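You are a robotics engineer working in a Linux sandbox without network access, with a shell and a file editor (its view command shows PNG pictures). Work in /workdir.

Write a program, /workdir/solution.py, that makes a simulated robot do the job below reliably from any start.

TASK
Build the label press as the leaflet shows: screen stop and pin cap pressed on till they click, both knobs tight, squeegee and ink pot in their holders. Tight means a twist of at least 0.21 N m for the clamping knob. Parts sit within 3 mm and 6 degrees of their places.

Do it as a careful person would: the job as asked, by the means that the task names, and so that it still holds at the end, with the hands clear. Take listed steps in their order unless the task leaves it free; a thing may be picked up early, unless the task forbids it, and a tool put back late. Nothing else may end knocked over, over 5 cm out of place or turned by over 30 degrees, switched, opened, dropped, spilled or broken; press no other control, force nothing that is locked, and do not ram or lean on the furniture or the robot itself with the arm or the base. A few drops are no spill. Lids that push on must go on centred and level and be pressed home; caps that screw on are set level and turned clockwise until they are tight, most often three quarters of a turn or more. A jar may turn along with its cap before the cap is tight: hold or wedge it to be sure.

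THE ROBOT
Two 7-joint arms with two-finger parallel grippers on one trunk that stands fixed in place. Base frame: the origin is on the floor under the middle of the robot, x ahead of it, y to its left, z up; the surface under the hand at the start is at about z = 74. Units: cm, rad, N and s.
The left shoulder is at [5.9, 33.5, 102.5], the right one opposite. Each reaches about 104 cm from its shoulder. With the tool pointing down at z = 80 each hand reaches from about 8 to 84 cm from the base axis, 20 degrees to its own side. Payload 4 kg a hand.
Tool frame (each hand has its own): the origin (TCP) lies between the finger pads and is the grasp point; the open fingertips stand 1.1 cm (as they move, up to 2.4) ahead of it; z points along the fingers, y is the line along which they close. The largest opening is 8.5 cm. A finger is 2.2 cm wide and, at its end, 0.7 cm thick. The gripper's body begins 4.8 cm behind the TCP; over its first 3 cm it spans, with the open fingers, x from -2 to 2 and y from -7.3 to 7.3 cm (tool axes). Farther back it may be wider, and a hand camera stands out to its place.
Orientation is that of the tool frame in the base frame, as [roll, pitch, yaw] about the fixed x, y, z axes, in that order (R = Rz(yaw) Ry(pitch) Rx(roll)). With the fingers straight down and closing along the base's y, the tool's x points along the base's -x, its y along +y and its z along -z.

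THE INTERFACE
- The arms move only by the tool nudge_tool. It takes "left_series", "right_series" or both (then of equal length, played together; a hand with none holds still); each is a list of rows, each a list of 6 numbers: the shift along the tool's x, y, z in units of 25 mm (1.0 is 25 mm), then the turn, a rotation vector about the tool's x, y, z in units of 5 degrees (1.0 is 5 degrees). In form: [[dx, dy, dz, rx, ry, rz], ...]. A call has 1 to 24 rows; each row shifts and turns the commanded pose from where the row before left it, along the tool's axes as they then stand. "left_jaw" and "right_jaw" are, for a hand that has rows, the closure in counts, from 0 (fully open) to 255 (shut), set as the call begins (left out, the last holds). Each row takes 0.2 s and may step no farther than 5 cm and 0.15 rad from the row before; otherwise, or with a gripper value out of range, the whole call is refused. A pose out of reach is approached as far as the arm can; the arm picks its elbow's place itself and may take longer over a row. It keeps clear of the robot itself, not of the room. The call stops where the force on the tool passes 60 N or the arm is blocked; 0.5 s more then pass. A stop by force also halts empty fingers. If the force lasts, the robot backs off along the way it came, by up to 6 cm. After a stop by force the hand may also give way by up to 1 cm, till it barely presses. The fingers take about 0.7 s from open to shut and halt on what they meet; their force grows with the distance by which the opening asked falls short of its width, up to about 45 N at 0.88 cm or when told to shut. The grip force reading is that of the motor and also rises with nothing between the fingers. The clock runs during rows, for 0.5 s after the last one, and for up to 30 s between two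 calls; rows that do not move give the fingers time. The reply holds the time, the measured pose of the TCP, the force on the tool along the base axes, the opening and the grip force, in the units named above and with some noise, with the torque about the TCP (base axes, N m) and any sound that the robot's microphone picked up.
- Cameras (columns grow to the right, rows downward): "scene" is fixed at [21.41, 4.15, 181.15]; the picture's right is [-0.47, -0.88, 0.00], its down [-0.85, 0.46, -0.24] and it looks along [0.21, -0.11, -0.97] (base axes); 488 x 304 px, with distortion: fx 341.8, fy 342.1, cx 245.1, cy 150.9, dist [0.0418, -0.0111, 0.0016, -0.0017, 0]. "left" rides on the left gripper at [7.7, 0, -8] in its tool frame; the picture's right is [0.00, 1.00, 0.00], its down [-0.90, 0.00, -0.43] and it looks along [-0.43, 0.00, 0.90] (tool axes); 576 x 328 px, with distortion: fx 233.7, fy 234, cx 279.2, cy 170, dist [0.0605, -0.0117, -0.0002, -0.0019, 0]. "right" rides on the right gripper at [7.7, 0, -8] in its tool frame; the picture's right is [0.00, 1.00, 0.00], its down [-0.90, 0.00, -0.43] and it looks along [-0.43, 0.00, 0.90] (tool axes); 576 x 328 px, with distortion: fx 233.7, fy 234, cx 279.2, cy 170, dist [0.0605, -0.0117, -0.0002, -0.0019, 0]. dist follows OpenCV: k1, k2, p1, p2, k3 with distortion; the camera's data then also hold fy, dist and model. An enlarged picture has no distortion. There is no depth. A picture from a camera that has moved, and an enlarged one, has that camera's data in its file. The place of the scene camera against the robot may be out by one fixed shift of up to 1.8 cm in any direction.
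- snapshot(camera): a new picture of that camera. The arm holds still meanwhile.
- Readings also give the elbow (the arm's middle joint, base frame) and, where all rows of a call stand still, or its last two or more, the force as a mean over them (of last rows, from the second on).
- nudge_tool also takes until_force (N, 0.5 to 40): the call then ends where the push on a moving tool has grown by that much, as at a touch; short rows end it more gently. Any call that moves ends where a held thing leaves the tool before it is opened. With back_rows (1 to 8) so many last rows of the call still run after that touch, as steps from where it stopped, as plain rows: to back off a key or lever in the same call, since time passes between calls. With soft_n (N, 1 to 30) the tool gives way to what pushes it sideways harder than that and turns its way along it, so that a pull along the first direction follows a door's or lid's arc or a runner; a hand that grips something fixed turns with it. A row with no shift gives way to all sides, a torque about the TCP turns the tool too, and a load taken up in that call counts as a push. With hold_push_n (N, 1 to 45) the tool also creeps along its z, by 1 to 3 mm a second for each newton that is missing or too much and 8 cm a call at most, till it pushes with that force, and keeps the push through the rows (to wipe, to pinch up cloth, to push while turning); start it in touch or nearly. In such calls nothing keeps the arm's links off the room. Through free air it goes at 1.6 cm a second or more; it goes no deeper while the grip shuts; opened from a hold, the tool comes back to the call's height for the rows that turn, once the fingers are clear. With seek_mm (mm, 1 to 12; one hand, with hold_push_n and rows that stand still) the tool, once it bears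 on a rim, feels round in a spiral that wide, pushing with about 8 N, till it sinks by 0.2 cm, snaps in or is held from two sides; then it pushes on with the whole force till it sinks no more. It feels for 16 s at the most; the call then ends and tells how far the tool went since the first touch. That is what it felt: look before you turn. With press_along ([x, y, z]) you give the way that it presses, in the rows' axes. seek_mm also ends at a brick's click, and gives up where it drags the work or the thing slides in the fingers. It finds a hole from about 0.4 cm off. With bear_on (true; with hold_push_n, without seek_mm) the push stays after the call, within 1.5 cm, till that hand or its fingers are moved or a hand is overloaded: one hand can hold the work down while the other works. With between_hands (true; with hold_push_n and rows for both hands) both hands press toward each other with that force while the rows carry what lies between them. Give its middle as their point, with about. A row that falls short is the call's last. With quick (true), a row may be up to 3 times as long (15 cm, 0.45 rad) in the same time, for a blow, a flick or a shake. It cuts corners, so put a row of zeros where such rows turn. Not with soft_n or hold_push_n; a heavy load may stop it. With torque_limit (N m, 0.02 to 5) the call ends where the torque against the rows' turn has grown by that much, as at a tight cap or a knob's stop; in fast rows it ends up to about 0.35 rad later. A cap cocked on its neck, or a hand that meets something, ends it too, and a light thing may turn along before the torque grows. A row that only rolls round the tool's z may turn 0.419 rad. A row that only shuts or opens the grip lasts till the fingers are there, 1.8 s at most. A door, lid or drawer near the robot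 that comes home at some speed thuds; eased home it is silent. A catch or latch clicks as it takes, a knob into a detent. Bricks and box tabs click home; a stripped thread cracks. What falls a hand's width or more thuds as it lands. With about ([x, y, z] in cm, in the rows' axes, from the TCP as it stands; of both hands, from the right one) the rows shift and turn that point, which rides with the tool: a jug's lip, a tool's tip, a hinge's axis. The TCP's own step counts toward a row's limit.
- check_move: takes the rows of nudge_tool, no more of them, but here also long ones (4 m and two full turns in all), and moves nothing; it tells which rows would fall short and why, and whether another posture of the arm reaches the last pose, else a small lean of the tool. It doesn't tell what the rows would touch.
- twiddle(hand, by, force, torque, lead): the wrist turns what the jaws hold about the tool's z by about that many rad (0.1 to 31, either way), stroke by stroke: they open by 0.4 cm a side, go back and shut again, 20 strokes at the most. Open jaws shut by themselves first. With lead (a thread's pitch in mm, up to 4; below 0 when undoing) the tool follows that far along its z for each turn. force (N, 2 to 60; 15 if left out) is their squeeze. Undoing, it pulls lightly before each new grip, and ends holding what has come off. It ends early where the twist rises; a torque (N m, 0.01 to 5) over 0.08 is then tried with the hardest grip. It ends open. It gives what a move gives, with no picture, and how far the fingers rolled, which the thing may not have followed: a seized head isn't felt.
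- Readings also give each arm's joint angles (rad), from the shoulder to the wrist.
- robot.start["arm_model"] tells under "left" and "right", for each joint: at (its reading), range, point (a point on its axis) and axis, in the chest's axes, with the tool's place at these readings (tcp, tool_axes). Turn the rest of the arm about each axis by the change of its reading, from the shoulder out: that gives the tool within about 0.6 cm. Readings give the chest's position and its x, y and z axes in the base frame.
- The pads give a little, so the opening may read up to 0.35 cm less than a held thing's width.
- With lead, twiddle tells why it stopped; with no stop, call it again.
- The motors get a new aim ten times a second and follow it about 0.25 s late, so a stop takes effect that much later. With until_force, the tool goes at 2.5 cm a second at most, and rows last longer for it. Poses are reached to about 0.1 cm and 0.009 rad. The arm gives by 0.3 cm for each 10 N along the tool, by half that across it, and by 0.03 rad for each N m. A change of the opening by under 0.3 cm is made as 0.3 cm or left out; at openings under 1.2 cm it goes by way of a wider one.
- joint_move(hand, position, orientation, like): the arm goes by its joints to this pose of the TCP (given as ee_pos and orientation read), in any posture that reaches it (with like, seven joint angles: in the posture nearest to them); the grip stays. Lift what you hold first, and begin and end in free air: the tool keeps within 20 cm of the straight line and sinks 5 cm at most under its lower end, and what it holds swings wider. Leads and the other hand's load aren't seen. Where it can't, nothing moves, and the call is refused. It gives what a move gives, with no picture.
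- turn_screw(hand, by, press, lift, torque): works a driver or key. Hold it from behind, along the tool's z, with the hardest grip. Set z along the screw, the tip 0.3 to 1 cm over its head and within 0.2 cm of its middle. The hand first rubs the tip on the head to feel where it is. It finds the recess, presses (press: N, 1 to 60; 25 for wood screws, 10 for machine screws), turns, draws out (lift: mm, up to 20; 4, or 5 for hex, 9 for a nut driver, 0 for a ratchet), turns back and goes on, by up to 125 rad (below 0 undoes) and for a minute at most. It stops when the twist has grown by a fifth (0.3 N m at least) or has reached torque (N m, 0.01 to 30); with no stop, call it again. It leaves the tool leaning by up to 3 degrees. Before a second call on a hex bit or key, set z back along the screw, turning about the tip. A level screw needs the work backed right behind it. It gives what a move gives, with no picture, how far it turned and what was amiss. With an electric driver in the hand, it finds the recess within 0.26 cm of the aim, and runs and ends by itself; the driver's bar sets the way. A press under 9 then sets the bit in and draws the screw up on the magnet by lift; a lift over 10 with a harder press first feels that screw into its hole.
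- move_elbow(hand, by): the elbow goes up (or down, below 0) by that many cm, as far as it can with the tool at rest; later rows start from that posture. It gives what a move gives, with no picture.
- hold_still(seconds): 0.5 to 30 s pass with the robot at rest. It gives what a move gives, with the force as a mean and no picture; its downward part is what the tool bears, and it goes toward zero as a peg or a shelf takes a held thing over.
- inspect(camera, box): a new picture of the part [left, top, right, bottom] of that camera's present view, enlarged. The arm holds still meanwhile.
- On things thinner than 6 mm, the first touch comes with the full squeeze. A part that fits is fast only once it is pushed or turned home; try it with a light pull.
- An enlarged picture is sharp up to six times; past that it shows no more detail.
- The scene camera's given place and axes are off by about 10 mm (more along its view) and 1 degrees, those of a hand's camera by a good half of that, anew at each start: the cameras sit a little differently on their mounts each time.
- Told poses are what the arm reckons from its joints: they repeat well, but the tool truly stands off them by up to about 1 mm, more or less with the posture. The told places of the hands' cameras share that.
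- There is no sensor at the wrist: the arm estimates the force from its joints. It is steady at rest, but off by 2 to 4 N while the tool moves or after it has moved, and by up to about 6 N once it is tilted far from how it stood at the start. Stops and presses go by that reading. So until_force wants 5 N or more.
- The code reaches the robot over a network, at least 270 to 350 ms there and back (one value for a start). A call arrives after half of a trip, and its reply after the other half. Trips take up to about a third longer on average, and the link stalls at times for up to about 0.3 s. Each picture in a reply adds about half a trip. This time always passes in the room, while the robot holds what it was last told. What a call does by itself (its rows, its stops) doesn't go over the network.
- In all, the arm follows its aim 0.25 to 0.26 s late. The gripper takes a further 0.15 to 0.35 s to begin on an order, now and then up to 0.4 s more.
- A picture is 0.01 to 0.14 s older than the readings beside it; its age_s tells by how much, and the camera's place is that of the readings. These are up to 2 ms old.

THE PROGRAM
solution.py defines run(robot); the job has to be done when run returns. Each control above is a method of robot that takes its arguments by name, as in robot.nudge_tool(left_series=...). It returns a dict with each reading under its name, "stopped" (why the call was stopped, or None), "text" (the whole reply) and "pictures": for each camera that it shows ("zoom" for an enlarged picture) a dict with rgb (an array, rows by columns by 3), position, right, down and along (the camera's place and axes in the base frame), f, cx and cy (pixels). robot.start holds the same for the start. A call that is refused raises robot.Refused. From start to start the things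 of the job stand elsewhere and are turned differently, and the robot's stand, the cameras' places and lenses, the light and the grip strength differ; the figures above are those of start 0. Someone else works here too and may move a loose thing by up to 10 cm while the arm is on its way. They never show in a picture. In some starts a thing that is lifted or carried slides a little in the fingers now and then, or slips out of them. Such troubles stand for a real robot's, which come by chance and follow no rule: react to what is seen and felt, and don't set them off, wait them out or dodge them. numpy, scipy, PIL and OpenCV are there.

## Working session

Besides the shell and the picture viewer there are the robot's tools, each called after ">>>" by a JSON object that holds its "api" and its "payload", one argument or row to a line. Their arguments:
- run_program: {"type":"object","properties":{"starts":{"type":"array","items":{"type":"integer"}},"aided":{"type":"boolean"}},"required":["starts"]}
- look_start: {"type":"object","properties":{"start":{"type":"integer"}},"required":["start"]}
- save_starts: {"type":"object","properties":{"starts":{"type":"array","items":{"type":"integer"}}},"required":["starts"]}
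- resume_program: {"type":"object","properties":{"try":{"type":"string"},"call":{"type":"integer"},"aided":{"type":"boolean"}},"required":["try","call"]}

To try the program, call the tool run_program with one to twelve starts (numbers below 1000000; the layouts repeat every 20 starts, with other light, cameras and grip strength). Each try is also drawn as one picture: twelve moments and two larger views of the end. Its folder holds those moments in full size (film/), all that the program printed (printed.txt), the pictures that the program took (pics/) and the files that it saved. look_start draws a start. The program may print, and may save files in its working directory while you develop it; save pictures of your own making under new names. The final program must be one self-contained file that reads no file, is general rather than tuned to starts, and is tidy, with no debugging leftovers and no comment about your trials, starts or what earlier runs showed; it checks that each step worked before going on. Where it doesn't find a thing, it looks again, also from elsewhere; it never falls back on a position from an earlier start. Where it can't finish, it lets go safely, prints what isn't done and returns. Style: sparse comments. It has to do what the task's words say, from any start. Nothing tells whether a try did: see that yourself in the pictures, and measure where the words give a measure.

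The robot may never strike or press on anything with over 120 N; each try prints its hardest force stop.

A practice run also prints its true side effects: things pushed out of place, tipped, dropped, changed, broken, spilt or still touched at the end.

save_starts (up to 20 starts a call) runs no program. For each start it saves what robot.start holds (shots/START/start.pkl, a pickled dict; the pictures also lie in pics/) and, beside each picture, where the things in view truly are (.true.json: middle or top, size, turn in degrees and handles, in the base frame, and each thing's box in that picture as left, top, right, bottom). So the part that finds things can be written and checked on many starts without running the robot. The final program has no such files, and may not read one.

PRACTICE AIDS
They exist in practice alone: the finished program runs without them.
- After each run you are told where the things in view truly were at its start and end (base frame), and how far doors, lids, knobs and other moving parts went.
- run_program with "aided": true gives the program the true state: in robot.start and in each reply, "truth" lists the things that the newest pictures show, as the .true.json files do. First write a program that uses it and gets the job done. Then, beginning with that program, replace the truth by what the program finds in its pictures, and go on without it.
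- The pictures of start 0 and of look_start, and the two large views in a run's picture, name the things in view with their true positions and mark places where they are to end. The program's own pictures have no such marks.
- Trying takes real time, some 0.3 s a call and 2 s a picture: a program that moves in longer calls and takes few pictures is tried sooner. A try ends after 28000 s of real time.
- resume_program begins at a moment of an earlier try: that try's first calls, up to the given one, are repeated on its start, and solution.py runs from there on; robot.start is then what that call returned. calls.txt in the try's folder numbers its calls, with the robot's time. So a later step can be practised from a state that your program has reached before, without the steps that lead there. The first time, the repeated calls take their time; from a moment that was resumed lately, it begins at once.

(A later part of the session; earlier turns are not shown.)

```bash
cd /workdir && cat src/g_move.py; cat dev/rec.py; cat /tmp/hd.py
```

```text
# ---------------------------------------------------------------- taking things and setting them down

IN_HAND = np.array([0.12, 0.05, 0.08, 0.012, 0.03, 0.012])


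class Handler(Scene):
    def relook(self, hand, thing):
        """Refits a loose thing from close by, and tells whether it is still there."""
        view, shape = hand.picture(thing.corners, 2.0), thing.shape
        others = self.near(thing.mid, 10, [thing])
        canvas = Canvas(view, thing.mid, 7, top=self.top)
        level = (thing.kind.alike[:, :3, :3] @ thing.kind.rests[0][2, :3] @ thing.T[2, :3]).max() > 0.999
        prior = FLAT if level or thing.cradled else LYING
        step = np.clip(0.3 / shape.radius, 0.02, 0.1)
        fits = [refine(shape, T, [view], prior, others=others)
                for T in (thing.T, snap(shape, thing.T, view, 0.8, turns=(-step, 0, step), density=9, others=others, level=True))]
        colours = [canvas.judge(shape, fit.T, others)[0] for fit in fits]
        fit, colour = max(zip(fits, colours), key=lambda pair: 2 * pair[0].support + pair[1])
        note("relook", thing.name, gap(thing.T, fit.T).round(2), round(fit.support, 2), round(colour, 2))  #dev
        if fit.support < (0.2 if colour < 0.85 else 0.06) or fit.support + 0.5 * colour < 0.42:
            return False
        thing.T = mouth_first(fit.T, view) if thing.kind is CAP else fit.T
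        return True

    def pick(self, plan):
        planner, hand, thing = plan.planner, plan.hand, plan.planner.thing
        before = thing.T = thing.T @ plan.turn
        hand.travel(shifted(before @ plan.grasp, Z * HOVER), OPEN, [before @ plan.grasp])
        if not self.relook(hand, thing):
            self.forget(thing)
            self.observe(hand, 24)
            raise Moved(f"the {thing.name} is no longer where it lay")
        tool = thing.T @ plan.grasp
        free = list(itertools.takewhile(lambda s: all(planner.room(shifted(tool, Z * h), plan.width + s, 0.04) for h in (0, 1.5, 3.5)),
                                        (planner.play, 1.6, 2.4, 3.2, 4.0)))
        if not free or norm(gap(before, thing.T)[3:]) > 0.3:
            raise Moved(f"the {thing.name} lies otherwise than was thought")
        jaw = plan.width + max(planner.play, 0.6 * free[-1])
        hand.check(hand.line(shifted(tool, Z * (thing.corners[:, 2].max() + 4 - tool[2, 3])), jaw=jaw, rest=2))
        reply = hand.line(tool, until_force=9)
        if reply["stopped"] or not hand.at(tool, 0.35):
            hand.line(shifted(hand.T, Z * HOVER))
            raise Trouble(f"the fingers met something on their way to the {thing.name}")
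        hand.set_jaw(0)
        if not -0.65 < hand.opening - plan.width < 0.35:
            hand.set_jaw(jaw)
            hand.line(shifted(hand.T, Z * HOVER))
            self.forget(thing, True)
            raise Trouble(f"the fingers missed the {thing.name}")
        self.things.remove(thing)
        hand.held, hand.grip, hand.width, thing.cradled = thing, inv(plan.grasp), hand.opening, False
        hand.check(hand.line(shifted(hand.T, Z * 2), step=1))
        hand.check(hand.line(shifted(hand.T, Z * (HOVER - 2)), step=2.5))
        self.regard(hand, [hand.picture(hand.load, 1.0)])

    def regard(self, hand, views):
        """Finds how the held thing sits in the fingers. The hand's own view comes last."""
        hand.check()
        shape, tool = hand.held.shape, views[-1].tool
        T = tool @ hand.grip
        about = tool @ frame([0, 0, fingertip(hand.width) - 0.8])
        others = self.near(apply(T, shape.mid), 4, [hand.held]) + views[-1].screens * (len(views) > 1)
        step = min(0.05, 0.2 / shape.radius)
        slides = np.array(list(itertools.product(span(1.2, 0.15), span(1.05, 0.15) + 0.45, span(9 * step, step))))
        poses = about @ np.array([frame([x, 0, z], rot(Y * a)) for x, z, a in slides]) @ inv(about) @ T
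        slid = best_of(shape, poses, T, views, others, 11, 0.05 * np.linalg.norm(slides * (1, 1, 4), axis=1))
        fits = [refine(shape, T, views, IN_HAND, FINE + FINE[-3:], others, about=about),
                refine(shape, slid, views, IN_HAND * (1.5, 1, 1.5, 1, 1.5, 1), FINE + FINE[-3:], others, about=about)]
        canvas = Canvas(views[-1], about[:3, 3], 8)
        merits = [fit.support + 0.3 * canvas.judge(shape, fit.T)[0] - 0.1 * norm(gap(T, fit.T)[:3]) for fit in fits]
        note("regard", hand.held.name, *[(gap(np.eye(4), inv(about) @ f.T @ inv(T) @ about).round(2), round(f.support, 2), round(m, 2)) for f, m in zip(fits, merits)])  #dev
        # One camera tells little of depth, so a slide counts only where it shows across the view.
        shift = max(np.ptp([view.pixels(apply(fit.T, shape.P[::7])) for fit in fits], axis=0).max() * norm(view.eye - about[:3, 3]) / view.f
                    for view in views)
        fit = fits[int(merits[1] > merits[0] + 0.04 and shift > 0.12)]
        hand.grip = inv(tool) @ fit.T
        return fit

    def let_go(self, hand, spare, away=Z * HOVER):
        """Opens the fingers and draws them away. The thing is known where it was left."""
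        thing, hand.held = hand.held, None
        thing.T = hand.T @ hand.grip
        hand.set_jaw(hand.width + 0.25 + spare)
        self.things.append(thing)
        hand.line(shifted(hand.T, unit(away) * 2), step=1)
        hand.line(shifted(hand.T, away - unit(away) * 2), step=2.5)
        return thing

    def set_down(self, hand, target):
        tool = target @ inv(hand.grip)
        hand.travel(shifted(tool, Z * 3), then=[tool])
        self.regard(hand, [hand.picture(hand.load, 1.0)])
        tool = target @ inv(hand.grip)
        hand.check(hand.line(shifted(tool, Z * 1.0), step=2))
        hand.push(shifted(tool, -Z * 0.15), 6)
        thing = self.let_go(hand, 0.9)
        thing.T = frame([*thing.T[:2, 3], target[2, 3]], target[:3, :3])

    def choose(self, thing, way, handicaps):
        """The cheapest plan that the robot, too, finds within its reach."""
        for _ in range(5):
            plan = Planner(self, thing).plan(way, handicaps)
            if plan.cost > 7.5:
                plan = min(plan, Planner(self, thing, True).plan(way, handicaps), key=lambda plan: plan.cost)
            if plan.cost == np.inf:
                self.forget(thing, True)
                raise Trouble(f"no grasp suits the {thing.name}")
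            self.make_way(plan.hand)
            if all(plan.hand.can_reach(T @ plan.grasp) for T in (thing.T @ plan.turn, plan.target)):
                break
            note("out of reach")  #dev
            self.shun(plan)
        return plan

    def fetch(self, kind, way, handicaps):
        """Takes a part, regripping it on the table where need be, so that it can go along the way."""
        for _ in range(8):
            plan = self.choose(self.locate(kind), way, handicaps)
            try:
                self.pick(plan)
                if plan.final:
                    return plan
                self.set_down(plan.hand, plan.target)
            except Moved as trouble:
                print(trouble)
            except Trouble:
                self.shun(plan)
                raise
        raise Trouble(f"the {kind.name} could not be taken")

    def shun(self, plan):
        """Makes this hand, and most of all the grasps near this one, less welcome from now on."""
        kind, hand, j = plan.key
        G = grasps_of(kind)[0]
        for k, near in enumerate(np.trace(G[:, :3, :3] @ G[j, :3, :3].T, axis1=1, axis2=2) > 2.85):
            self.bans[kind, hand, k] = self.bans.get((kind, hand, k), 0) + (1.8 if near else 0.3)

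    def unload(self, hand):
        """Leaves the hand empty and clear of the work."""
        if hand.held and abs(hand.opening - hand.width) < 0.45:
            hand.line(shifted(hand.T, Z * 4), step=1, until_force=15)
            planner = Planner(self, hand.held)
            hand.held.T = hand.T @ hand.grip
            for target in planner.refuges(hand)[:3]:
                try:
                    return self.set_down(hand, target)
                except Dropped:
                    break
                except Trouble:
                    continue
            else:
                rise = self.level + 10 - hand.load[:, 2].min()
                poses = [shifted(hand.T, (*(spot - hand.load.mean(0)[:2]), rise)) for spot in self.free_spots(hand.held)]
                self.view_from(hand, poses, np.zeros(len(poses)))
                hand.push(shifted(hand.T, -Z * (hand.load[:, 2].min() - self.level)), 6)
                self.forget(self.let_go(hand, 0.9), True)
        if hand.held:
            self.miss(hand.held.kind, hand.load.mean(0), True)
            hand.held = None


# ---- development recorder
import pickle as _pickle, time as _time, traceback as _tb
np.set_printoptions(precision=3,suppress=True,linewidth=200)
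_trace=open('trace.txt','w'); _job=[None]; _rec=[None]
import re as _re
def note(*a):
    print(_re.sub(r' +',' ',_re.sub(r'np.float(64|32)\(([^)]*)\)|array',r'\2',' '.join(map(str,a)))),file=_trace,flush=True)
class Rec:
    def __init__(s,robot):
        s._r=robot; s.start=robot.start; s.Refused=robot.Refused; s.log=[('start',{},s._strip(robot.start))]; s.n=0; s.t0=_time.time(); s.wait=0; s.now=robot.start['t']; s.marks={}
    def _strip(s,rep):
        rep=dict(rep)
        rep['pictures']={c:{**p,'rgb':cv2.imencode('.png',p['rgb'])[1]} for c,p in rep.get('pictures',{}).items()}
        return rep
    def __getattr__(s,name):
        f=getattr(s._r,name)
        def g(**kw):
            t=_time.time()
            try: rep=f(**kw)
            except s.Refused as e:
                s.log.append((name,kw,str(e))); note('   # REFUSED',name,e); raise
            s.wait+=_time.time()-t
            s.n+=1; s.log.append((name,kw,s._strip(rep))); s.now=rep.get('t',s.now)
            show(s.n,name,kw,rep)
            j=_job[0]
            if j is not None and name in('inspect','snapshot'):
                s.marks[len(s.log)-1]=dict(n=s.n,things=[(t.name,t.T.copy(),t.fitted) for t in j.things],fix={h.name:h.fix.copy() for h in j.hands},tint={h.name:h.tint for h in j.hands},offset={h.name:h.offset.copy() for h in j.hands},held={h.name:(h.held.name,h.grip.copy()) for h in j.hands if h.held},mount={h.name:h.mount for h in j.hands},level=j.level,top=j.top)
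            return rep
        return g
    def save(s):
        _pickle.dump(s.log,open('log.pkl','wb')); _pickle.dump(s.marks,open('marks.pkl','wb')); print('# real %.0f s, waiting %.0f s; robot %.0f s'%(_time.time()-s.t0,s.wait,s.now))
def show(n,name,kw,rep):
    if name=='check_move':
        if 'short' in rep['text']: note('   #',n,'check',rep['text'][:260])
        return
    if name in('inspect','snapshot'): note('   #',n,name[:4],kw.get('camera'),kw.get('box','')); return
    hs=[h for h in('left','right') if h+'_series' in kw or kw.get('hand')==h]
    o={k:(np.round(v,2).tolist() if not isinstance(v,(str,bool)) else v) for k,v in kw.items() if 'series' not in k and k not in('hand','like','position','orientation')}
    known=('t:','left_','right_','chest','left joints','right joints')
    extra=[l for l in rep['text'].split('\n') if not l.startswith(known)]
    extra=[_re.sub(r'; the commanded pose now lies.*','',_re.sub(r'(left|right) joints allow.*','',l)).replace('the force on the tool changed by as much as was asked','TOUCH') for l in extra]
    note('   #',n,rep['t'],name[:5],*[f"{h[0]}{len(kw.get(h+'_series',[]))} {rep[h+'_ee_pos']} F{rep[h+'_force']} w{rep[h+'_opening']}" for h in hs],o or '',' | '.join(extra)[:400])
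import os as _os
_named={}
def _names(robot):
    d={'robot':robot}
    for k,v in list(globals().items()):
        if isinstance(v,Kind): d['K'+k]=v; d['S'+k]=v.shape
        if isinstance(v,type) and v.__module__==Kind.__module__: d['C'+v.__name__]=v
    return d
class _P(_pickle.Pickler):
    def persistent_id(s,o): return s.ids.get(id(o))
class _U(_pickle.Unpickler):
    def persistent_load(s,k): return s.names[k]
def checkpoint(job):
    r=_rec[0]; note('CHECKPOINT',r.n)
    with open('state_%d.pkl'%r.n,'wb') as f:
        p=_P(f); p.ids={id(v):k for k,v in _names(job.robot).items()}
        firsts=[h.first for h in job.hands]
        for h in job.hands: h.first=None
        p.dump(job)
        for h,v in zip(job.hands,firsts): h.first=v
def _peek(robot,path):
    u=_U(open(path,'rb')); u.names=_names(robot); return u.load()
def _load(robot,path):
    u=_U(open(path,'rb')); u.names=_names(robot); job=u.load(); job.state.update(robot.start); _job[0]=job
    
    for h in job.hands: h.mean=h.told; h.usual=getattr(h,'usual',np.zeros(3))
    job.upset=job.upset if isinstance(job.upset,dict) else {k:job.base.mid for k in job.upset}
    job.failures=getattr(job,"failures",[]); job.slid=getattr(job,"slid",0.0)
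    for t in job.things: t.doubtful=getattr(t,"doubtful",False)
    job.snaps=getattr(job,'snaps',0); job.surveyed=getattr(job,'surveyed',True)
    fresh=seats()
    for a,b in zip(fresh,job.seats): a.thing=b.thing; a.done=getattr(b,"done",b.thing is not None)
    job.seats=fresh
    _rec[0].n=int(path.split('_')[-1][:-4]); return job
_print=print
def print(*a,**k):
    _print(*a,**k)
    if 'file' not in k: _print('PRINT',*a,file=_trace,flush=True)
_init=Scene.__init__
def _init2(s,robot):
    _init(s,robot); _job[0]=s
Scene.__init__=_init2
_run=run
def run(robot):
    r=_rec[0]=Rec(robot)
    global Job,real
    if 'RESUME' in globals() and robot.start['t']>0:
        import glob
        def fits(f):
            try: j=_peek(r,f)
            except Exception: return False
            return all(norm(np.subtract(j.state[k],robot.start[k]))<0.08 for k in('left_ee_pos','right_ee_pos')) and abs(j.state['t']-robot.start['t'])<8
        path=next(f for f in sorted(glob.glob('/workdir/runs/*/state_*.pkl'),reverse=True) if fits(f)); note('RESUMED',path)
        job=_load(r,path); real=Job; Job=lambda robot:job
        if 'AFTER' in globals(): AFTER(job)
    try: _run(r)
    except Exception: print(_tb.format_exc())
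    finally:
        try: _report(r)
        except Exception: print(_tb.format_exc())
        r.save()
_NAMES={'press base':BASE,'platen post':POST,'label platen':PLATEN,'hinge block':BLOCK,'press head':HEAD,'hinge pin':PIN,'printing screen':SCREEN,'clamp bar':BAR,'squeegee':SQUEEGEE,'white ink pot':POT,'pin cap':CAP,'screen stop':STOP,'clamping knob':KNOB,'leaflet':LEAFLET}
def _truth(rep):
    t=rep.get('truth'); t=t.get('things',t) if isinstance(t,dict) else t
    if isinstance(t,dict): t=sum((v['things'] if isinstance(v,dict) else v for v in t.values()),[])
    return t
def _report(r):
    j=_job[0]
    if not r.start.get('truth') or j.base is None: return
    t=_truth(r.snapshot(camera='scene')); b=next(x for x in t if x['name']=='press base'); R=j.base.T[:3,:3]; out=[]; worst=0
    for s in j.seats:
        want=apply(s.place,s.kind.shape.mid)-(0,0,3.3)
        c=[((np.array(x['centre'])-b['centre'])@R-want,x) for x in t if _NAMES.get(x['name']) is s.kind]
        if not c: out.append(s.kind.name+' unseen'); continue
        d,x=min(c,key=lambda p:norm(p[0])); worst=max(worst,norm(d)); tilt=x['tilt']%90; tilt=min(tilt,90-tilt); dy=0 if s.free else (x['yaw']-b['yaw']+45)%90-45
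        note('TRUE',s.kind.name,d.round(2),tilt,dy)
        if norm(d)>0.22 or tilt>3 or abs(dy)>3: out.append('%s %s t%d y%d'%(s.kind.name,d.round(2),tilt,dy))
    print('# worst %.2f'%worst,'; '.join(out))
exec(open('dev/env.py').read())
exec(open('dev/rec.py').read().split("_print=print")[0].replace("open('trace.txt','w')","sys.stdout"))
class FakeRobot: pass
def state(run,n=None):
    fs=sorted(glob.glob(f'runs/{run}/state_*.pkl'),key=lambda f:int(f.split('_')[-1][:-4]))
    return _peek(FakeRobot(),fs[-1] if n is None else f'runs/{run}/state_{n}.pkl')
def why(job,pl,W,extra=0.7):
    for hand in job.hands:
        i,j,tools=pl.candidates(W[-1]); moves=[T@inv(W[-1]) for T in W]
        if not len(tools): print('no candidates'); return
        st=np.array([pl.strain(hand,m@tools) for m in moves]); ok=np.flatnonzero(np.isfinite(st.max(0)))
        print(hand.name,len(tools),np.isfinite(st).sum(1),len(ok))
        for m in moves:
            D={t.name:np.array([t.shape.distance(apply(inv(t.T)@m@tools[k],np.vstack(hand_points(round(pl.widths[j[k]]+extra,1)))),2) for k in ok]) for t in job.things if t is not pl.thing and norm(t.mid-m[:3,3]-W[-1][:3,3])<40}
            print('   ',[(n,int((d<0.3).sum()),round(float(d.max()),1)) for n,d in D.items() if (d<0.3).any()])
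def marked(run,kind,near=None):
    M=_pickle.load(open(f'runs/{run}/marks.pkl','rb'))
    for k in sorted(M,reverse=True):
        for n,T,fit in M[k]['things']:
            if n==kind.name and not fit and (near is None or norm(apply(T,kind.shape.mid)[:2]-near)<3): return T
def posed(kind,mid,yaw,up):
    up=unit(up); R=upright(up); R=rot(Z*(rad(yaw)-heading(frame(R=R))))@R
    return frame(np.array(mid)-R@kind.shape.mid,R)
```

```bash
cd /workdir && cat src/f_scene.py
```

```text
# ---------------------------------------------------------------- knowing the table

SPOTS = {"right": [(54, -20), (54, -55), (30, -58), (30, -20)], "left": [(54, 15), (30, 18)]}
MORE_SPOTS = {"right": [(42, -38), (68, -40), (45, -76), (22, -40), (66, -14)], "left": [(42, 0), (68, 8), (44, 36), (22, 2), (22, 36)]}


class Scene:
    """The robot, and what it knows of the things on the table."""

    def __init__(self, robot):
        self.robot, self.state = robot, dict(robot.start)
        self.hands = self.left, self.right = Hand(self, "left"), Hand(self, "right")
        self.things, self.hints, self.upset, self.bans = [], [], {}, {}
        self.base = self.top = self.cells = None
        self.level, self.snaps, self.surveyed = TABLE, 0, False

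    def call(self, name, **arguments):
        reply = getattr(self.robot, name)(**arguments)
        self.state.update(reply)
        self.snaps += ("snap" in str(reply.get("heard"))) - ("pop" in str(reply.get("heard")))
        return reply

    def other(self, hand):
        return self.left if hand is self.right else self.right

    def clearance(self, P, limit, skip=()):
        limit = min(limit, P[:, 2].min() - self.level)
        low, high = P.min(0), P.max(0)
        for shape, T in self.bodies(skip):
            mid = apply(T, shape.mid)
            if norm(mid - np.clip(mid, low, high)) < shape.radius + limit:
                limit = shape.distance(apply(inv(T), P), limit)
        return limit

    def bodies(self, skip=()):
        """Every known shape with its pose."""
        lying = [(thing.shape, thing.T) for thing in self.things if thing not in skip]
        return lying + [(hand.held.shape, hand.T @ hand.grip) for hand in self.hands if hand.held and hand.held not in skip]

    def near(self, point, reach, skip=()):
        return [(shape, T) for shape, T in self.bodies(skip) if norm(apply(T, shape.mid) - point) < reach + shape.radius]

    def free_spots(self, thing, most=9):
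        size = thing.shape.radius
        room = cv2.distanceTransform(np.uint8(beyond(self.top, GRID) < -1), cv2.DIST_L2, 3)
        for other in self.things:
            if other is not thing:
                room = np.minimum(room, beyond(ConvexHull(other.corners[:, :2]).equations, GRID))
        reach = [abs(np.linalg.norm(GRID[..., :2] - hand.arm.shoulder[:2], axis=2) - 50) for hand in self.hands]
        merit = np.where(room > size + 2, np.minimum(room - size, 7) - 0.15 * np.maximum(*reach) - np.clip(np.minimum(*reach) - 12, 0, None), -99)
        spots = []
        while len(spots) < most and merit.max() > -15:
            spots.append(GRID[np.unravel_index(merit.argmax(), merit.shape)][:2])
            merit[np.linalg.norm(GRID[..., :2] - spots[-1], axis=2) < 11] = -99
        return spots

    def make_way(self, hand):
        self.park(self.other(hand))

    def park(self, hand):
        if not hand.parked:
            hand.travel(frame([34, hand.side * 60, 106], rot(Z * rad(180 + hand.side * 40)) @ DOWN), alone=False)
            hand.parked = True

    def view_from(self, hand, poses, costs, alone=True, jaw=OPEN, margin=2.0, ahead=None):
        """Goes to the easiest of these poses that works, and from which the tool can move by ahead."""
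        costs = hand.arm.ease(poses)[0] + costs
        other, reach = self.other(hand).hull(), np.zeros(3) if ahead is None else 2 * ahead
        clear = (poses[k] for k in costs.argsort()[:np.isfinite(costs).sum()]
                 if self.clearance(hand.skin(poses[k], jaw), margin, [hand.held]) >= margin
                 and (alone or other.query(hand.skin(shifted(poses[k], reach), jaw), distance_upper_bound=6)[0].min() > 4))
        for T in itertools.islice(clear, 5 if alone else 14):
            try:
                if alone:
                    self.make_way(hand)
                if hand.can_reach(T):
                    hand.travel(T, None if hand.held else jaw, [] if ahead is None else [shifted(T, ahead)], alone)
                    return True
            except Dropped:
                raise
            except Trouble:
                continue
        return False

    def look_at(self, hand, spot, distance, swerve=0.0):
        point = np.array([*spot[:2], self.level])
        out = math.atan2(*(point - hand.arm.shoulder)[1::-1])
        ways = list(itertools.product((swerve, out + swerve), np.radians([0, 10, 20, 30, 40, -10, -20, -30])))
        return self.view_from(hand, [hand.looking(point, distance, *way) for way in ways],
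                              np.array([2 * abs(tilt) + 0.2 * abs(azimuth - swerve) for azimuth, tilt in ways]))

    def look_round(self, point, distance, hand=None):
        """Brings a camera over the point and then to several sides of it, and gives its hand each time."""
        first = hand or self.nearest_hand(point)
        for hand, sides in ((first, ((0, 0), (70, 28), (-70, 28), (0, 38))), (self.other(first), ((0, 0), (0, 35)))):
            out = math.atan2(*(point - hand.arm.shoulder)[1::-1])
            for side, tilt in np.radians(sides):
                ways = list(itertools.product(np.radians([0, -25, 25]), np.radians([0, 10, -10, 20]), (0, 0.6, 1.0)))
                poses = [hand.looking(point, distance, out + side + swerve, tilt + lean, side * roll) for swerve, lean, roll in ways]
                if self.view_from(hand, poses, np.array([abs(swerve) + 2 * abs(lean) + 0.1 * roll for swerve, lean, roll in ways])):
                    yield hand

    def nearest_hand(self, point):
        return min(self.hands, key=lambda hand: norm(point[:2] - hand.arm.shoulder[:2]))

    def survey(self):
        """Finds the base and the leaflet, tunes both cameras on the base, then finds the parts."""
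        views, found = [], None
        for spots in (SPOTS, MORE_SPOTS):
            for hand in (self.left, self.right):
                mine = [hand.picture() for spot in spots[hand.name] if self.look_at(hand, spot, 42)]
                if hand.tint is None:
                    hand.tint = table_tint([hand.first, *mine])
                for view in mine:
                    view.tint = hand.tint
                views += mine
            found = max(filter(None, map(find_base, views)), key=lambda fit: fit.support * fit.count, default=None)
            if found and found.support > 0.3:
                break
        else:
            raise Trouble("the base is not to be seen")
        self.base = Thing(BASE, frame([*found.T[:2, 3], TABLE], rot(Z * heading(found.T))))
        self.chart(views)
        right, left = self.tune(self.right), self.tune(self.left)
        self.base.T = nudged(right, gap(right, left) / 2)
        self.level = self.base.T[2, 3]
        self.right.usual, self.left.usual = gap(right, self.base.T)[:3], gap(left, self.base.T)[:3]
        self.chart(views)
        for hand in (self.left, self.right):
            for spot in SPOTS[hand.name]:
                if self.look_at(hand, spot, 42):
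                    self.observe(hand)
        self.follow_hints()
        self.surveyed = True

    def chart(self, views):
        cells = survey_map(views)
        self.top = ConvexHull(GRID[cv2.erode(np.uint8(cells > 0), np.ones((3, 3))) > 0][:, :2]).equations - (0, 0, 1)
        leaflet = find_leaflet(cells, views)
        self.things = [self.base] + ([] if leaflet is None else [Thing(LEAFLET, leaflet)])

    def tune(self, hand):
        """Learns how the camera sits on the hand, from views of the base from several sides."""
        point = apply(self.base.T, (0, 0, 1))
        out = math.atan2(*(point - hand.arm.shoulder)[1::-1])
        views = []
        for distance, azimuth, tilt, roll in ((32, 0, 10, -80), (24, -75, 26, 0), (30, 0, 50, 0), (22, 0, 15, 0), (24, 75, 26, 0), (32, 0, 10, 80)):
            leans = [(k, lean) for k in (1, 0.8, 0.6) for lean in (0, 12, 24, -12, -24)]
            poses = [frame(point, rot(rot(Z * out) @ Y * -rad(lean))) @ frame(-point)
                     @ hand.looking(point, distance, out + k * rad(azimuth), rad(tilt), k * rad(roll)) for k, lean in leans]
            if self.view_from(hand, poses, np.array([4 * (1 - k) + abs(lean) / 20 for k, lean in leans])):
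                views.append(hand.picture(self.base.corners, 0.5))
        fit = calibrate(BASE.shape, self.base.T, views) if len(views) > 2 else None
        note("tune", hand.name, len(views), fit and (round(fit.support, 2), gap(self.base.T, fit.T).round(3), fit.sigma[6:].round(3)), hand.fix[:3, 3].round(2))  #dev
        if fit is None or fit.support < 0.35:
            raise Trouble(f"the {hand.name} camera can't be tuned on the base")
        self.base.T = frame(fit.T[:3, 3], rot(Z * heading(fit.T)))
        return self.base.T

    def move_base(self, T):
        move = T @ inv(self.base.T)
        for thing in self.things:
            if thing.fitted or thing is self.base:
                thing.T = move @ thing.T

    def find_base_again(self):
        was = self.base.T
        for hand in sorted(self.hands, key=lambda hand: norm((was[:3, 3] - hand.arm.shoulder)[:2])):
            for swerve in (0, 0.9):
                if self.look_at(hand, self.base.mid, 44, swerve):
                    view = hand.picture()
                    found = find_base(view, self.fitted())
                    if found and found.support > 0.25:
                        self.move_base(frame([*found.T[:2, 3], self.level], rot(Z * heading(found.T))))
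                        fit = settle(BASE.shape, self.base.T, [hand.picture(self.base.corners, 1)], FLAT, (span(1), span(1), [0]),
                                     self.bodies([self.base]))
                        note("base again", gap(was, fit.T).round(2), round(fit.support, 2))  #dev
                        if fit.support > 0.3:
                            return self.move_base(frame([*fit.T[:2, 3], self.level], rot(Z * heading(fit.T))))
                        self.move_base(was)

    def fitted(self):
        """The shape of the base with all that is on it."""
        shape = Shape()
        for thing in self.things:
            if thing.fitted or thing is self.base:
                shape.add(thing.shape, inv(self.base.T) @ thing.T)
        return Kind("press", shape.done())

    def surplus(self, kind):
        return sum(thing.kind is kind for thing in self.things) - kind.count

    def sought(self):
        """The kinds that an unknown patch may be, and how likely: one that is known may have been moved."""
        kinds = {kind: 1 if self.surplus(kind) < 0 else 0.9 for kind in PARTS if self.surplus(kind) < 0 or self.loose(kind)}
        for kind, like, odds in ((STAND, STAND, 1), (CRADLE, CRADLE, 0.87), (FULL_CRADLE, CRADLE, 1)):
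            if self.surplus(like) < 0:
                kinds[kind] = odds
        return kinds

    def add(self, thing, views):
        if thing.kind is FULL_CRADLE:
            parts = [Thing(CRADLE, thing.T), Thing(PIN, thing.T @ PIN_IN_CRADLE)]
            parts[1].quality, parts[1].cradled = thing.quality, True
        else:
            parts = [thing]
        for view in views if thing.kind is CAP else ():
            thing.T = mouth_first(thing.T, view)
        note("found", thing.name, thing.mid.round(2), round(math.degrees(heading(thing.T))), thing.T[2, :3].round(2), round(thing.quality, 2))  #dev
        self.things += parts
        return parts

    def observe(self, hand, reach=38.0):
        """Forgets things in this view that have gone or are known twice, and looks closely at what is new."""
        view = hand.picture()
        centre = view.on_level((view.w / 2, view.h / 2), self.level)
        canvas = Canvas(view, centre, 8, top=self.top)
        for thing in list(self.things):
            if thing.kind.pinches and not thing.fitted and norm(thing.mid - centre) < reach:
                clear = view.open_to(apply(thing.T, thing.shape.P[::9]), self.near(thing.mid, 12, [thing])).mean()
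                if clear > 0.75 and (canvas.judge(thing.shape, thing.T)[0] < -0.1 or self.surplus(thing.kind) > 0):
                    note("gone", thing.name)  #dev
                    self.forget(thing)
        for shape, T in self.bodies():
            canvas.cover(shape, T, 3)
        rim = cv2.dilate(np.uint8(~Canvas(view, centre, 8).free), np.ones((9, 9)), borderValue=1) > 0
        for blob in canvas.blobs(self.level):
            outline = canvas.footprint(blob, self.level + 1)
            spot = outline.mean(0)
            if norm(spot - centre) > reach or np.ptp(outline, axis=0).max() > 40 or not (blob & canvas.free).any():
                continue
            found = [] if (blob & rim).any() else self.study(hand, outline)
            for thing in found:
                canvas.cover(thing.shape, thing.T, 3)
            if not found:
                self.hints.append(spot)

    def study(self, hand, outline):
        """Names the things within this outline, from an enlarged picture."""
        spot, found = outline.mean(0), []
        view = hand.picture(outline, 2.5)
        canvas = Canvas(view, spot, 7, self.bodies(), self.top)
        area = np.zeros(canvas.free.shape, np.uint8)
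        cv2.fillConvexPoly(area, cv2.convexHull(np.int32(canvas.view.pixels(outline))), 1)
        area = cv2.dilate(area, np.ones((7, 7))) > 0
        for _ in range(3):
            patch = np.any([blob & area for blob in canvas.blobs(self.level, 0.8)] + [area & False], 0)
            thing = canvas.identify(self.sought(), patch, self.level, self.upset, self.near(spot, 10))
            if thing is None or self.clearance(apply(thing.T, thing.shape.P[::3]), 0) < -0.45:
                break
            found += self.add(thing, [view])
            canvas.cover(thing.shape, thing.T, 3)
        return found

    def forget(self, thing, upset=False):
        self.things = [t for t in self.things if t is not thing and not (thing.cradled and t.kind is CRADLE)]
        self.miss(thing.kind, thing.mid, upset)

    def miss(self, kind, spot, upset):
        """Notes where to look for a thing, and whether it may have toppled."""
        self.hints.append(spot)
        if upset or kind in self.upset:
            self.upset[kind] = spot

    def loose(self, kind):
        return sorted((t for t in self.things if t.kind is kind and not t.fitted), key=lambda t: -t.quality)

    def follow_hints(self, kind=None):
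        """Looks at the places where something unknown showed, till the kind is found."""
        seen = []
        while self.hints and len(seen) < 8 and not (kind and self.loose(kind)):
            spot = self.hints.pop()
            explained = not kind and self.clearance(np.array([[*spot[:2], self.level + 1.2]]), 1.1) < 1.1
            if not explained and all(norm((spot - other)[:2]) > 6 for other in seen):
                seen.append(spot)
                hand = self.nearest_hand(spot)
                note("hint", spot.round(1))  #dev
                if self.look_at(hand, spot, 34):
                    self.observe(hand, 24)

    def pin_down(self, kind, point, guesses=()):
        """The thing at this point, in whatever way it lies, from close views on several sides; or None."""
        box = point + box_points((-1, -1, -1), (1, 1, 1), 2) * kind.shape.radius
        views = [hand.picture(box) for hand in itertools.islice(self.look_round(point, 20 + kind.shape.radius), 4)]
        thing = Hunt(kind, views, point, self.near(point, 25), self.level).thing(point, guesses) if len(views) > 1 else None
        rests = thing and self.in_bounds(thing.mid) and abs(self.clearance(apply(thing.T, kind.shape.P), 1)) < 0.7
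        return self.add(thing, views)[0] if rests else None

    def in_bounds(self, point):
        """Whether the point lies over the table or over the robot's stand."""
        return beyond(self.top, point) < 1 or (point[0] < 22 and abs(point[1]) < 45)

    def hunt(self, kind, spot, reach):
        """Looks for a thing that may lean, or lie on the press or on the robot's stand."""
        spot = np.array([*spot[:2], self.level + 2])
        for double in [t for t in self.things if not t.fitted and self.surplus(t.kind) > 0 and norm(t.mid - spot) < reach]:
            self.forget(double)
        views = [hand.picture() for hand in itertools.islice(self.look_round(spot, 35), 3)]
        places = Hunt(kind, views, spot, self.bodies(), self.level).places(spot, reach) if len(views) > 1 else ()
        for point in itertools.islice(filter(self.in_bounds, places), 4):
            if self.pin_down(kind, point):
                return

    def searches(self, kind):
        """Looks in ever more places, and pauses after each."""
        yield self.follow_hints(kind)
        for cradle in self.loose(CRADLE) if kind is PIN else ():
            self.forget(cradle)
            yield self.follow_hints(kind)
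        if kind in self.upset:
            yield self.hunt(kind, self.upset[kind], 24)
        for spots, distance, swerve in ((SPOTS, 42, 0), (MORE_SPOTS, 36, 0), (SPOTS, 36, 0.9), (MORE_SPOTS, 36, -0.9)):
            for hand in self.hands:
                for spot in spots[hand.name]:
                    if self.look_at(hand, spot, distance, swerve):
                        yield self.observe(hand)
            yield self.follow_hints(kind)
            self.upset.setdefault(kind, self.base.mid)
        for spot in (self.base.mid, *SPOTS["left"], *SPOTS["right"], (20, 0)):
            yield self.hunt(kind, spot, 22)

    def locate(self, kind):
        """A loose thing of this kind. Looks for one if none is known."""
        unproven = []
        for _ in itertools.chain([None], self.searches(kind)):
            for thing in self.loose(kind):
                if not thing.doubtful:
                    return thing
                self.things.remove(thing)
                if sum(norm(thing.mid - other.mid) < 6 for other in unproven) < 2 and self.pin_down(kind, thing.mid, [thing.T]):
                    return self.things[-1]
                unproven.append(thing)
        if not unproven:
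            raise Lost(f"the {kind.name} is not to be found")
        thing = max(unproven, key=lambda thing: thing.quality)
        thing.doubtful = False
        self.things.append(thing)
        return thing
```

```bash
cd /workdir && cat /tmp/coll.py; echo ------; cat /tmp/an2.py; echo -----; cat tr.sh seg.sh; cat dev/env.py; cat dev/drop.py
```

```text
exec(open('dev/env.py').read())
import pickle, glob
data=[]
for f in sorted(glob.glob('runs/02[2-6]*/log.pkl')):
    try: log=pickle.load(open(f,'rb'))
    except Exception as e: continue
    st=dict(log[0][2]); chest=np.array(st['chest position'])
    if 'arm_model' not in st: continue
    model=st['arm_model']
    for name,kw,rep in log[1:]:
        if name=='check_move' and not isinstance(rep,str):
            h='left' if 'left_series' in kw else 'right'
            T=frame(st[h+'_ee_pos'],Rotation.from_euler('xyz',st[h+'_orientation']).as_matrix())
            for row in np.array(kw[h+'_series']): T=T@frame(row[:3]*2.5,rot(row[3:]*rad(5)))
            t=rep['text']
            lab='ok' if 'fall short' not in t else 'other' if 'another posture' in t else 'body' if "robot's body" in t else 'arm' if 'other arm' in t else 'joint'
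            data.append((h,T,lab,f,None))
        elif name=='joint_move':
            T=frame(kw['position'],Rotation.from_euler('xyz',kw['orientation']).as_matrix())
            data.append((kw['hand'],T,'refused' if isinstance(rep,str) else 'jok',f,None))
        if not isinstance(rep,str):
            st.update(rep)
            for h in('left','right'):
                if name=='nudge_tool' and h+'_series' in kw:
                    data.append((h,frame(st[h+'_ee_pos'],Rotation.from_euler('xyz',st[h+'_orientation']).as_matrix()),'at',f,(np.array(st[h+'_elbow']),np.array(st[h+'_joint angles']))))
    del log
pickle.dump((data,model,chest),open('/tmp/reach.pkl','wb'))
import collections; print(collections.Counter(d[2] for d in data))
------
exec(open('dev/env.py').read())
import pickle
data,model,chest=pickle.load(open('/tmp/reach.pkl','rb'))
arms={h:Arm(model[h],chest) for h in('left','right')}
R=[]
for h in arms:
    D=[d for d in data if d[0]==h and d[2]!='at']
    P=np.array([d[1] for d in D]); c=arms[h].ease(P)[0]; s=1 if h=='left' else -1
    w=P[:,:3,3]-P[:,:3,2]*arms[h].tool
    for d,cc,ww in zip(D,c,w):
        if cc<np.inf: R.append((ww[0],s*ww[1],ww[2],d[2] in('body','refused','joint'),d[2],d[1][2,3]))
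W=np.array([r[:3] for r in R]); bad=np.array([r[3] for r in R]); lab=np.array([r[4] for r in R])
print(len(R),bad.sum())
for name,sel in (('check',~np.isin(lab,['refused','jok'])),('joint',np.isin(lab,['refused','jok']))):
  print(name)
  print('     ',*['%7d'%y for y in range(40,-40,-10)])
  for x in range(30,-25,-5):
    row=[]
    for y in range(40,-40,-10):
        k=sel&(W[:,0]>=x)&(W[:,0]<x+5)&(W[:,1]<y)&(W[:,1]>=y-10)
        row.append('%3d/%-3d'%(bad[k].sum(),k.sum()))
    print('%5d'%x,*row)
-----
#!/bin/bash
# tr.sh run [grep -v pattern]
cat /workdir/runs/$1*/trace.txt | grep -v "insp \|snap \(left\|right\)\|check \(left\|right\)" | cut -c1-${2:-260}
#!/bin/bash
# seg.sh run 'from-regex' 'to-regex' [width]
./tr.sh $1 ${4:-200} | awk -v a="$2" -v b="$3" '$0~a&&!d{f=1} f&&$0~b&&$0!~a{f=0;d=1} f' | grep -v "joint\|move_"
import glob as _g
note=lambda *a:None
for _f in sorted(_g.glob('/workdir/src/*.py')): exec(compile(open(_f).read(),_f,'exec'))
for _f in ('tools','data'): exec(compile(open(f'/workdir/dev/{_f}.py').read(),_f,'exec'))
np.set_printoptions(precision=3,suppress=True,linewidth=170)

_dropped=set()
_fetch=Handler.fetch
_LAY=[(50,-18),(37,-20),(49,-23),(55,-18),(44,-19),(34,-29),(38,-26),(42,-18),(36,-22),(38,-21),(39,-28),(46,-19),(45,-16),(48,-20),(40,-21),(40,-22),(42,-21),(41,-13),(44,-21),(38,-17)]
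_lay=[]
def _fetch2(self,kind,way,finishers):
    plan=_fetch(self,kind,way,finishers)
    if not _lay: _lay.append(int(np.linalg.norm(np.array(_LAY)-_home[0][:2],axis=1).argmin()) if _home else 0)
    drops=DROP.get(_lay[0],()) if isinstance(DROP,dict) else DROP
    rng=np.random.default_rng(int(abs(self.base.T[0,3])*1000)+PARTS.index(kind)+17*len(_dropped))
    if kind not in _dropped and kind.name in drops:
        _dropped.add(kind); hand=plan.hand
        spot=apply(self.base.T,(rng.uniform(-15,15),rng.uniform(-15,12),0))
        T=shifted(hand.T,np.r_[(spot-hand.load.mean(0))[:2],TABLE+9.8-hand.load[:,2].min()])
        try: hand.travel(T)
        except Dropped: raise
        except Trouble: pass
        note('DROP',kind.name,hand.load.mean(0).round(1))
        hand.set_jaw(OPEN); hand.set_jaw(0); hand.check()
    return plan
Handler.fetch=_fetch2
_add=Scene.add
def _add2(self,thing,views):
    out=_add(self,thing,views)
    t=_truth(self.state)
    if t and self.surveyed:
        c=[x for x in t if _NAMES.get(x['name']) is thing.kind]
        if c:
            x=min(c,key=lambda x:norm(x['centre']-thing.mid)); note('  truth',x['centre'],x['yaw'],x['tilt'],'err',(thing.mid-x['centre']).round(2))
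    return out
Scene.add=_add2
_home=[]
_cw=Job.clear_way
def _cw2(self):
    _home.append(self.base.mid); return _cw(self)
Job.clear_way=_cw2
_hunt=Scene.hunt
def _hunt2(self,kind,spot,reach):
    if self.state['t']>3000: raise Lost('dev time limit: '+kind.name)
    return _hunt(self,kind,spot,reach)
Scene.hunt=_hunt2
```

```bash
cd /workdir && grep -n "PRINT\|^plan\|out of reach\|check\|REFUSED\|relay" runs/027_start216/trace.txt | cut -c1-260 | head -70
```

```text
109:plan screen stop False [64 52] [72 72] [1.57 1.66]
150:plan platen post False [96 94] [58 58] [0. 0.]
187:plan platen False [48 62] [68 48] [0. 0.]
196:PRINT the platen slipped out of the fingers
218:plan platen False [48 62] [68 48] [0.31 0.01]
253:plan hinge block False [118 138] [136 130] [0.23 0. ]
288:plan hinge block False [ 0 144] [ 68 116] [inf 0.]
323:plan press head False [15 21] [27 30] [0.65 0.23]
358:plan hinge pin False [118 64] [70 64] [ 0. 20.41]
377: # 371 check right hand would fall short: row 4 (row 4: the arm would meet the robot's body; short by 10.6 cm and 0.314 rad; another posture of the arm reaches the last pose)
400: # 386 check right hand would fall short: row 7, 8, 9, 10 (row 7: joint 4 at its end (1 is at the shoulder); short by 0.7 cm and 0.07 rad; another posture of the arm reaches the last pose)
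401: # 387 check right hand would fall short: row 4, 5, 6, 7, 8, 9, 10, 11, 12 (row 4: joint 4 at its end (1 is at the shoulder); short by 4.2 cm and 0.0 rad; another posture of the arm reaches the last pose)
402: # 388 check right hand would fall short: row 4, 5, 6, 7, 8 (row 4: joint 4 at its end (1 is at the shoulder); short by 4.2 cm and 0.0 rad; another posture of the arm reaches the last pose)
428:plan pin cap False [ 0 46] [ 0 94] [ inf 0.65]
429: # 413 check right hand would fall short: row 6, 7 (row 6: joint 6, 7 at its end (1 is at the shoulder); short by 0.7 cm and 0.175 rad; another posture of the arm reaches the last pose)
499:plan screen False [0 6] [12 10] [inf 0.]
541:plan clamp bar False [ 8 16] [4 4] [ inf 0.18]
542: # 502 check right hand would fall short: row 6 (row 6: joint 7 at its end (1 is at the shoulder); short by 2.0 cm and 0.244 rad; another posture of the arm reaches the last pose)
551:PRINT the clamp bar slipped out of the fingers
572:plan clamp bar False [ 8 16] [4 4] [ inf 0.55]
611:plan knob False [14 48] [6 6] [inf 0.]
658: # 604 980.3 nudge r22 [49.55, -18.15, 84.95] F[2.1, 1.9, 2.1] w4.23 {'until_force': 12} right hand out of reach, approached as far as the arm can: row 4 (row 4: joint 6, 7 at its end (1 is at the shoulder); short by 0.1 cm and 0.14 rad)
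660: # 606 1042.4 nudge r22 [49.6, -18.13, 84.9] F[0.5, 2.8, 2.1] w4.28 {'until_force': 12} right hand out of reach, approached as far as the arm can: row 3 (row 3: joint 6, 7 at its end (1 is at the shoulder); short by 0.0 cm and 0.07 rad)
677:plan knob False [48 15] [0 6] [inf inf]
678:relay 0.0 [41.9 9. 73.9] [0. 0. 1.]
680: # REFUSED joint_move it found no way there; nothing moved
682: # 624 check left hand would fall short: row 3, 4 (row 3: the arm would meet the other arm; short by 1.1 cm and 0.0 rad; another posture of the arm reaches the last pose)
683: # 625 check left hand would fall short: row 14 (row 14: the arm would meet the other arm; short by 1.0 cm and 0.0 rad; another posture of the arm reaches the last pose)
684: # 626 check left hand would fall short: row 20 (row 20: the arm would meet the other arm; short by 1.1 cm and 0.0 rad; another posture of the arm reaches the last pose)
685: # 627 check left hand would fall short: row 3, 4 (row 3: the arm would meet the other arm; short by 4.0 cm and 0.0 rad; another posture of the arm reaches the last pose)
686:PRINT the left arm can't get there
688:plan knob False [48 15] [0 6] [inf inf]
689:relay 0.3 [41.9 9. 73.9] [0. 0. 1.]
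690: # 628 check left hand would fall short: row 3, 4, 5, 6, 7 (row 3: the arm would meet the other arm; short by 1.9 cm and 0.244 rad; another posture of the arm reaches the last pose)
691: # REFUSED joint_move it found no way there; nothing moved
693: # 631 check left hand would fall short: row 3, 4 (row 3: the arm would meet the other arm; short by 2.3 cm and 0.0 rad; another posture of the arm reaches the last pose)
694: # 632 check left hand would fall short: row 14 (row 14: the arm would meet the other arm; short by 1.0 cm and 0.0 rad; another posture of the arm reaches the last pose)
695: # 633 check left hand would fall short: row 20 (row 20: the arm would meet the other arm; short by 1.1 cm and 0.0 rad; another posture of the arm reaches the last pose)
696: # 634 check left hand would fall short: row 3, 4 (row 3: the arm would meet the other arm; short by 4.0 cm and 0.0 rad; another posture of the arm reaches the last pose)
697:PRINT the left arm can't get there
699:plan knob False [48 15] [0 6] [inf inf]
700:relay 0.49 [41.9 9. 73.9] [0. 0. 1.]
703: # 639 check right hand would fall short: row 4 (row 4: joint 6, 7 at its end (1 is at the shoulder); short by 14.2 cm and 0.07 rad; another posture of the arm reaches the last pose)
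723:plan knob False [45 48] [0 6] [inf 0.]
769: # 698 1303.5 nudge r21 [49.42, -24.19, 84.91] F[0.1, 0.3, 3.0] w4.4 {'until_force': 12} right hand out of reach, approached as far as the arm can: row 4 (row 4: joint 6, 7 at its end (1 is at the shoulder); short by 0.1 cm and 0.14 rad)
771: # 700 1378.5 nudge r20 [49.39, -24.06, 84.92] F[0.3, 2.2, 2.7] w4.23 {'until_force': 12} right hand out of reach, approached as far as the arm can: row 3 (row 3: joint 6, 7 at its end (1 is at the shoulder); short by 0.1 cm and 0.087 rad)
818:plan ink pot False [64 64] [ 8 64] [0.54 0.13]
855:plan squeegee False [124 74] [108 108] [1.82 inf]
870: # 790 1519.4 move_ l0 [37.54, -10.38, 85.94] F[-0.1, -1.4, 1.6] w6.0 {'by': 4.62} left hand out of reach, approached as far as the arm can: row 1
894:PRINT The press is built.
907:PRINT # worst 0.24 screen stop unseen; platen post unseen; platen unseen; pin cap [ 0.08 -0.12 -0.2 ] t0 y0
908:PRINT # real 2498 s, waiting 2427 s; robot 1540 s
```

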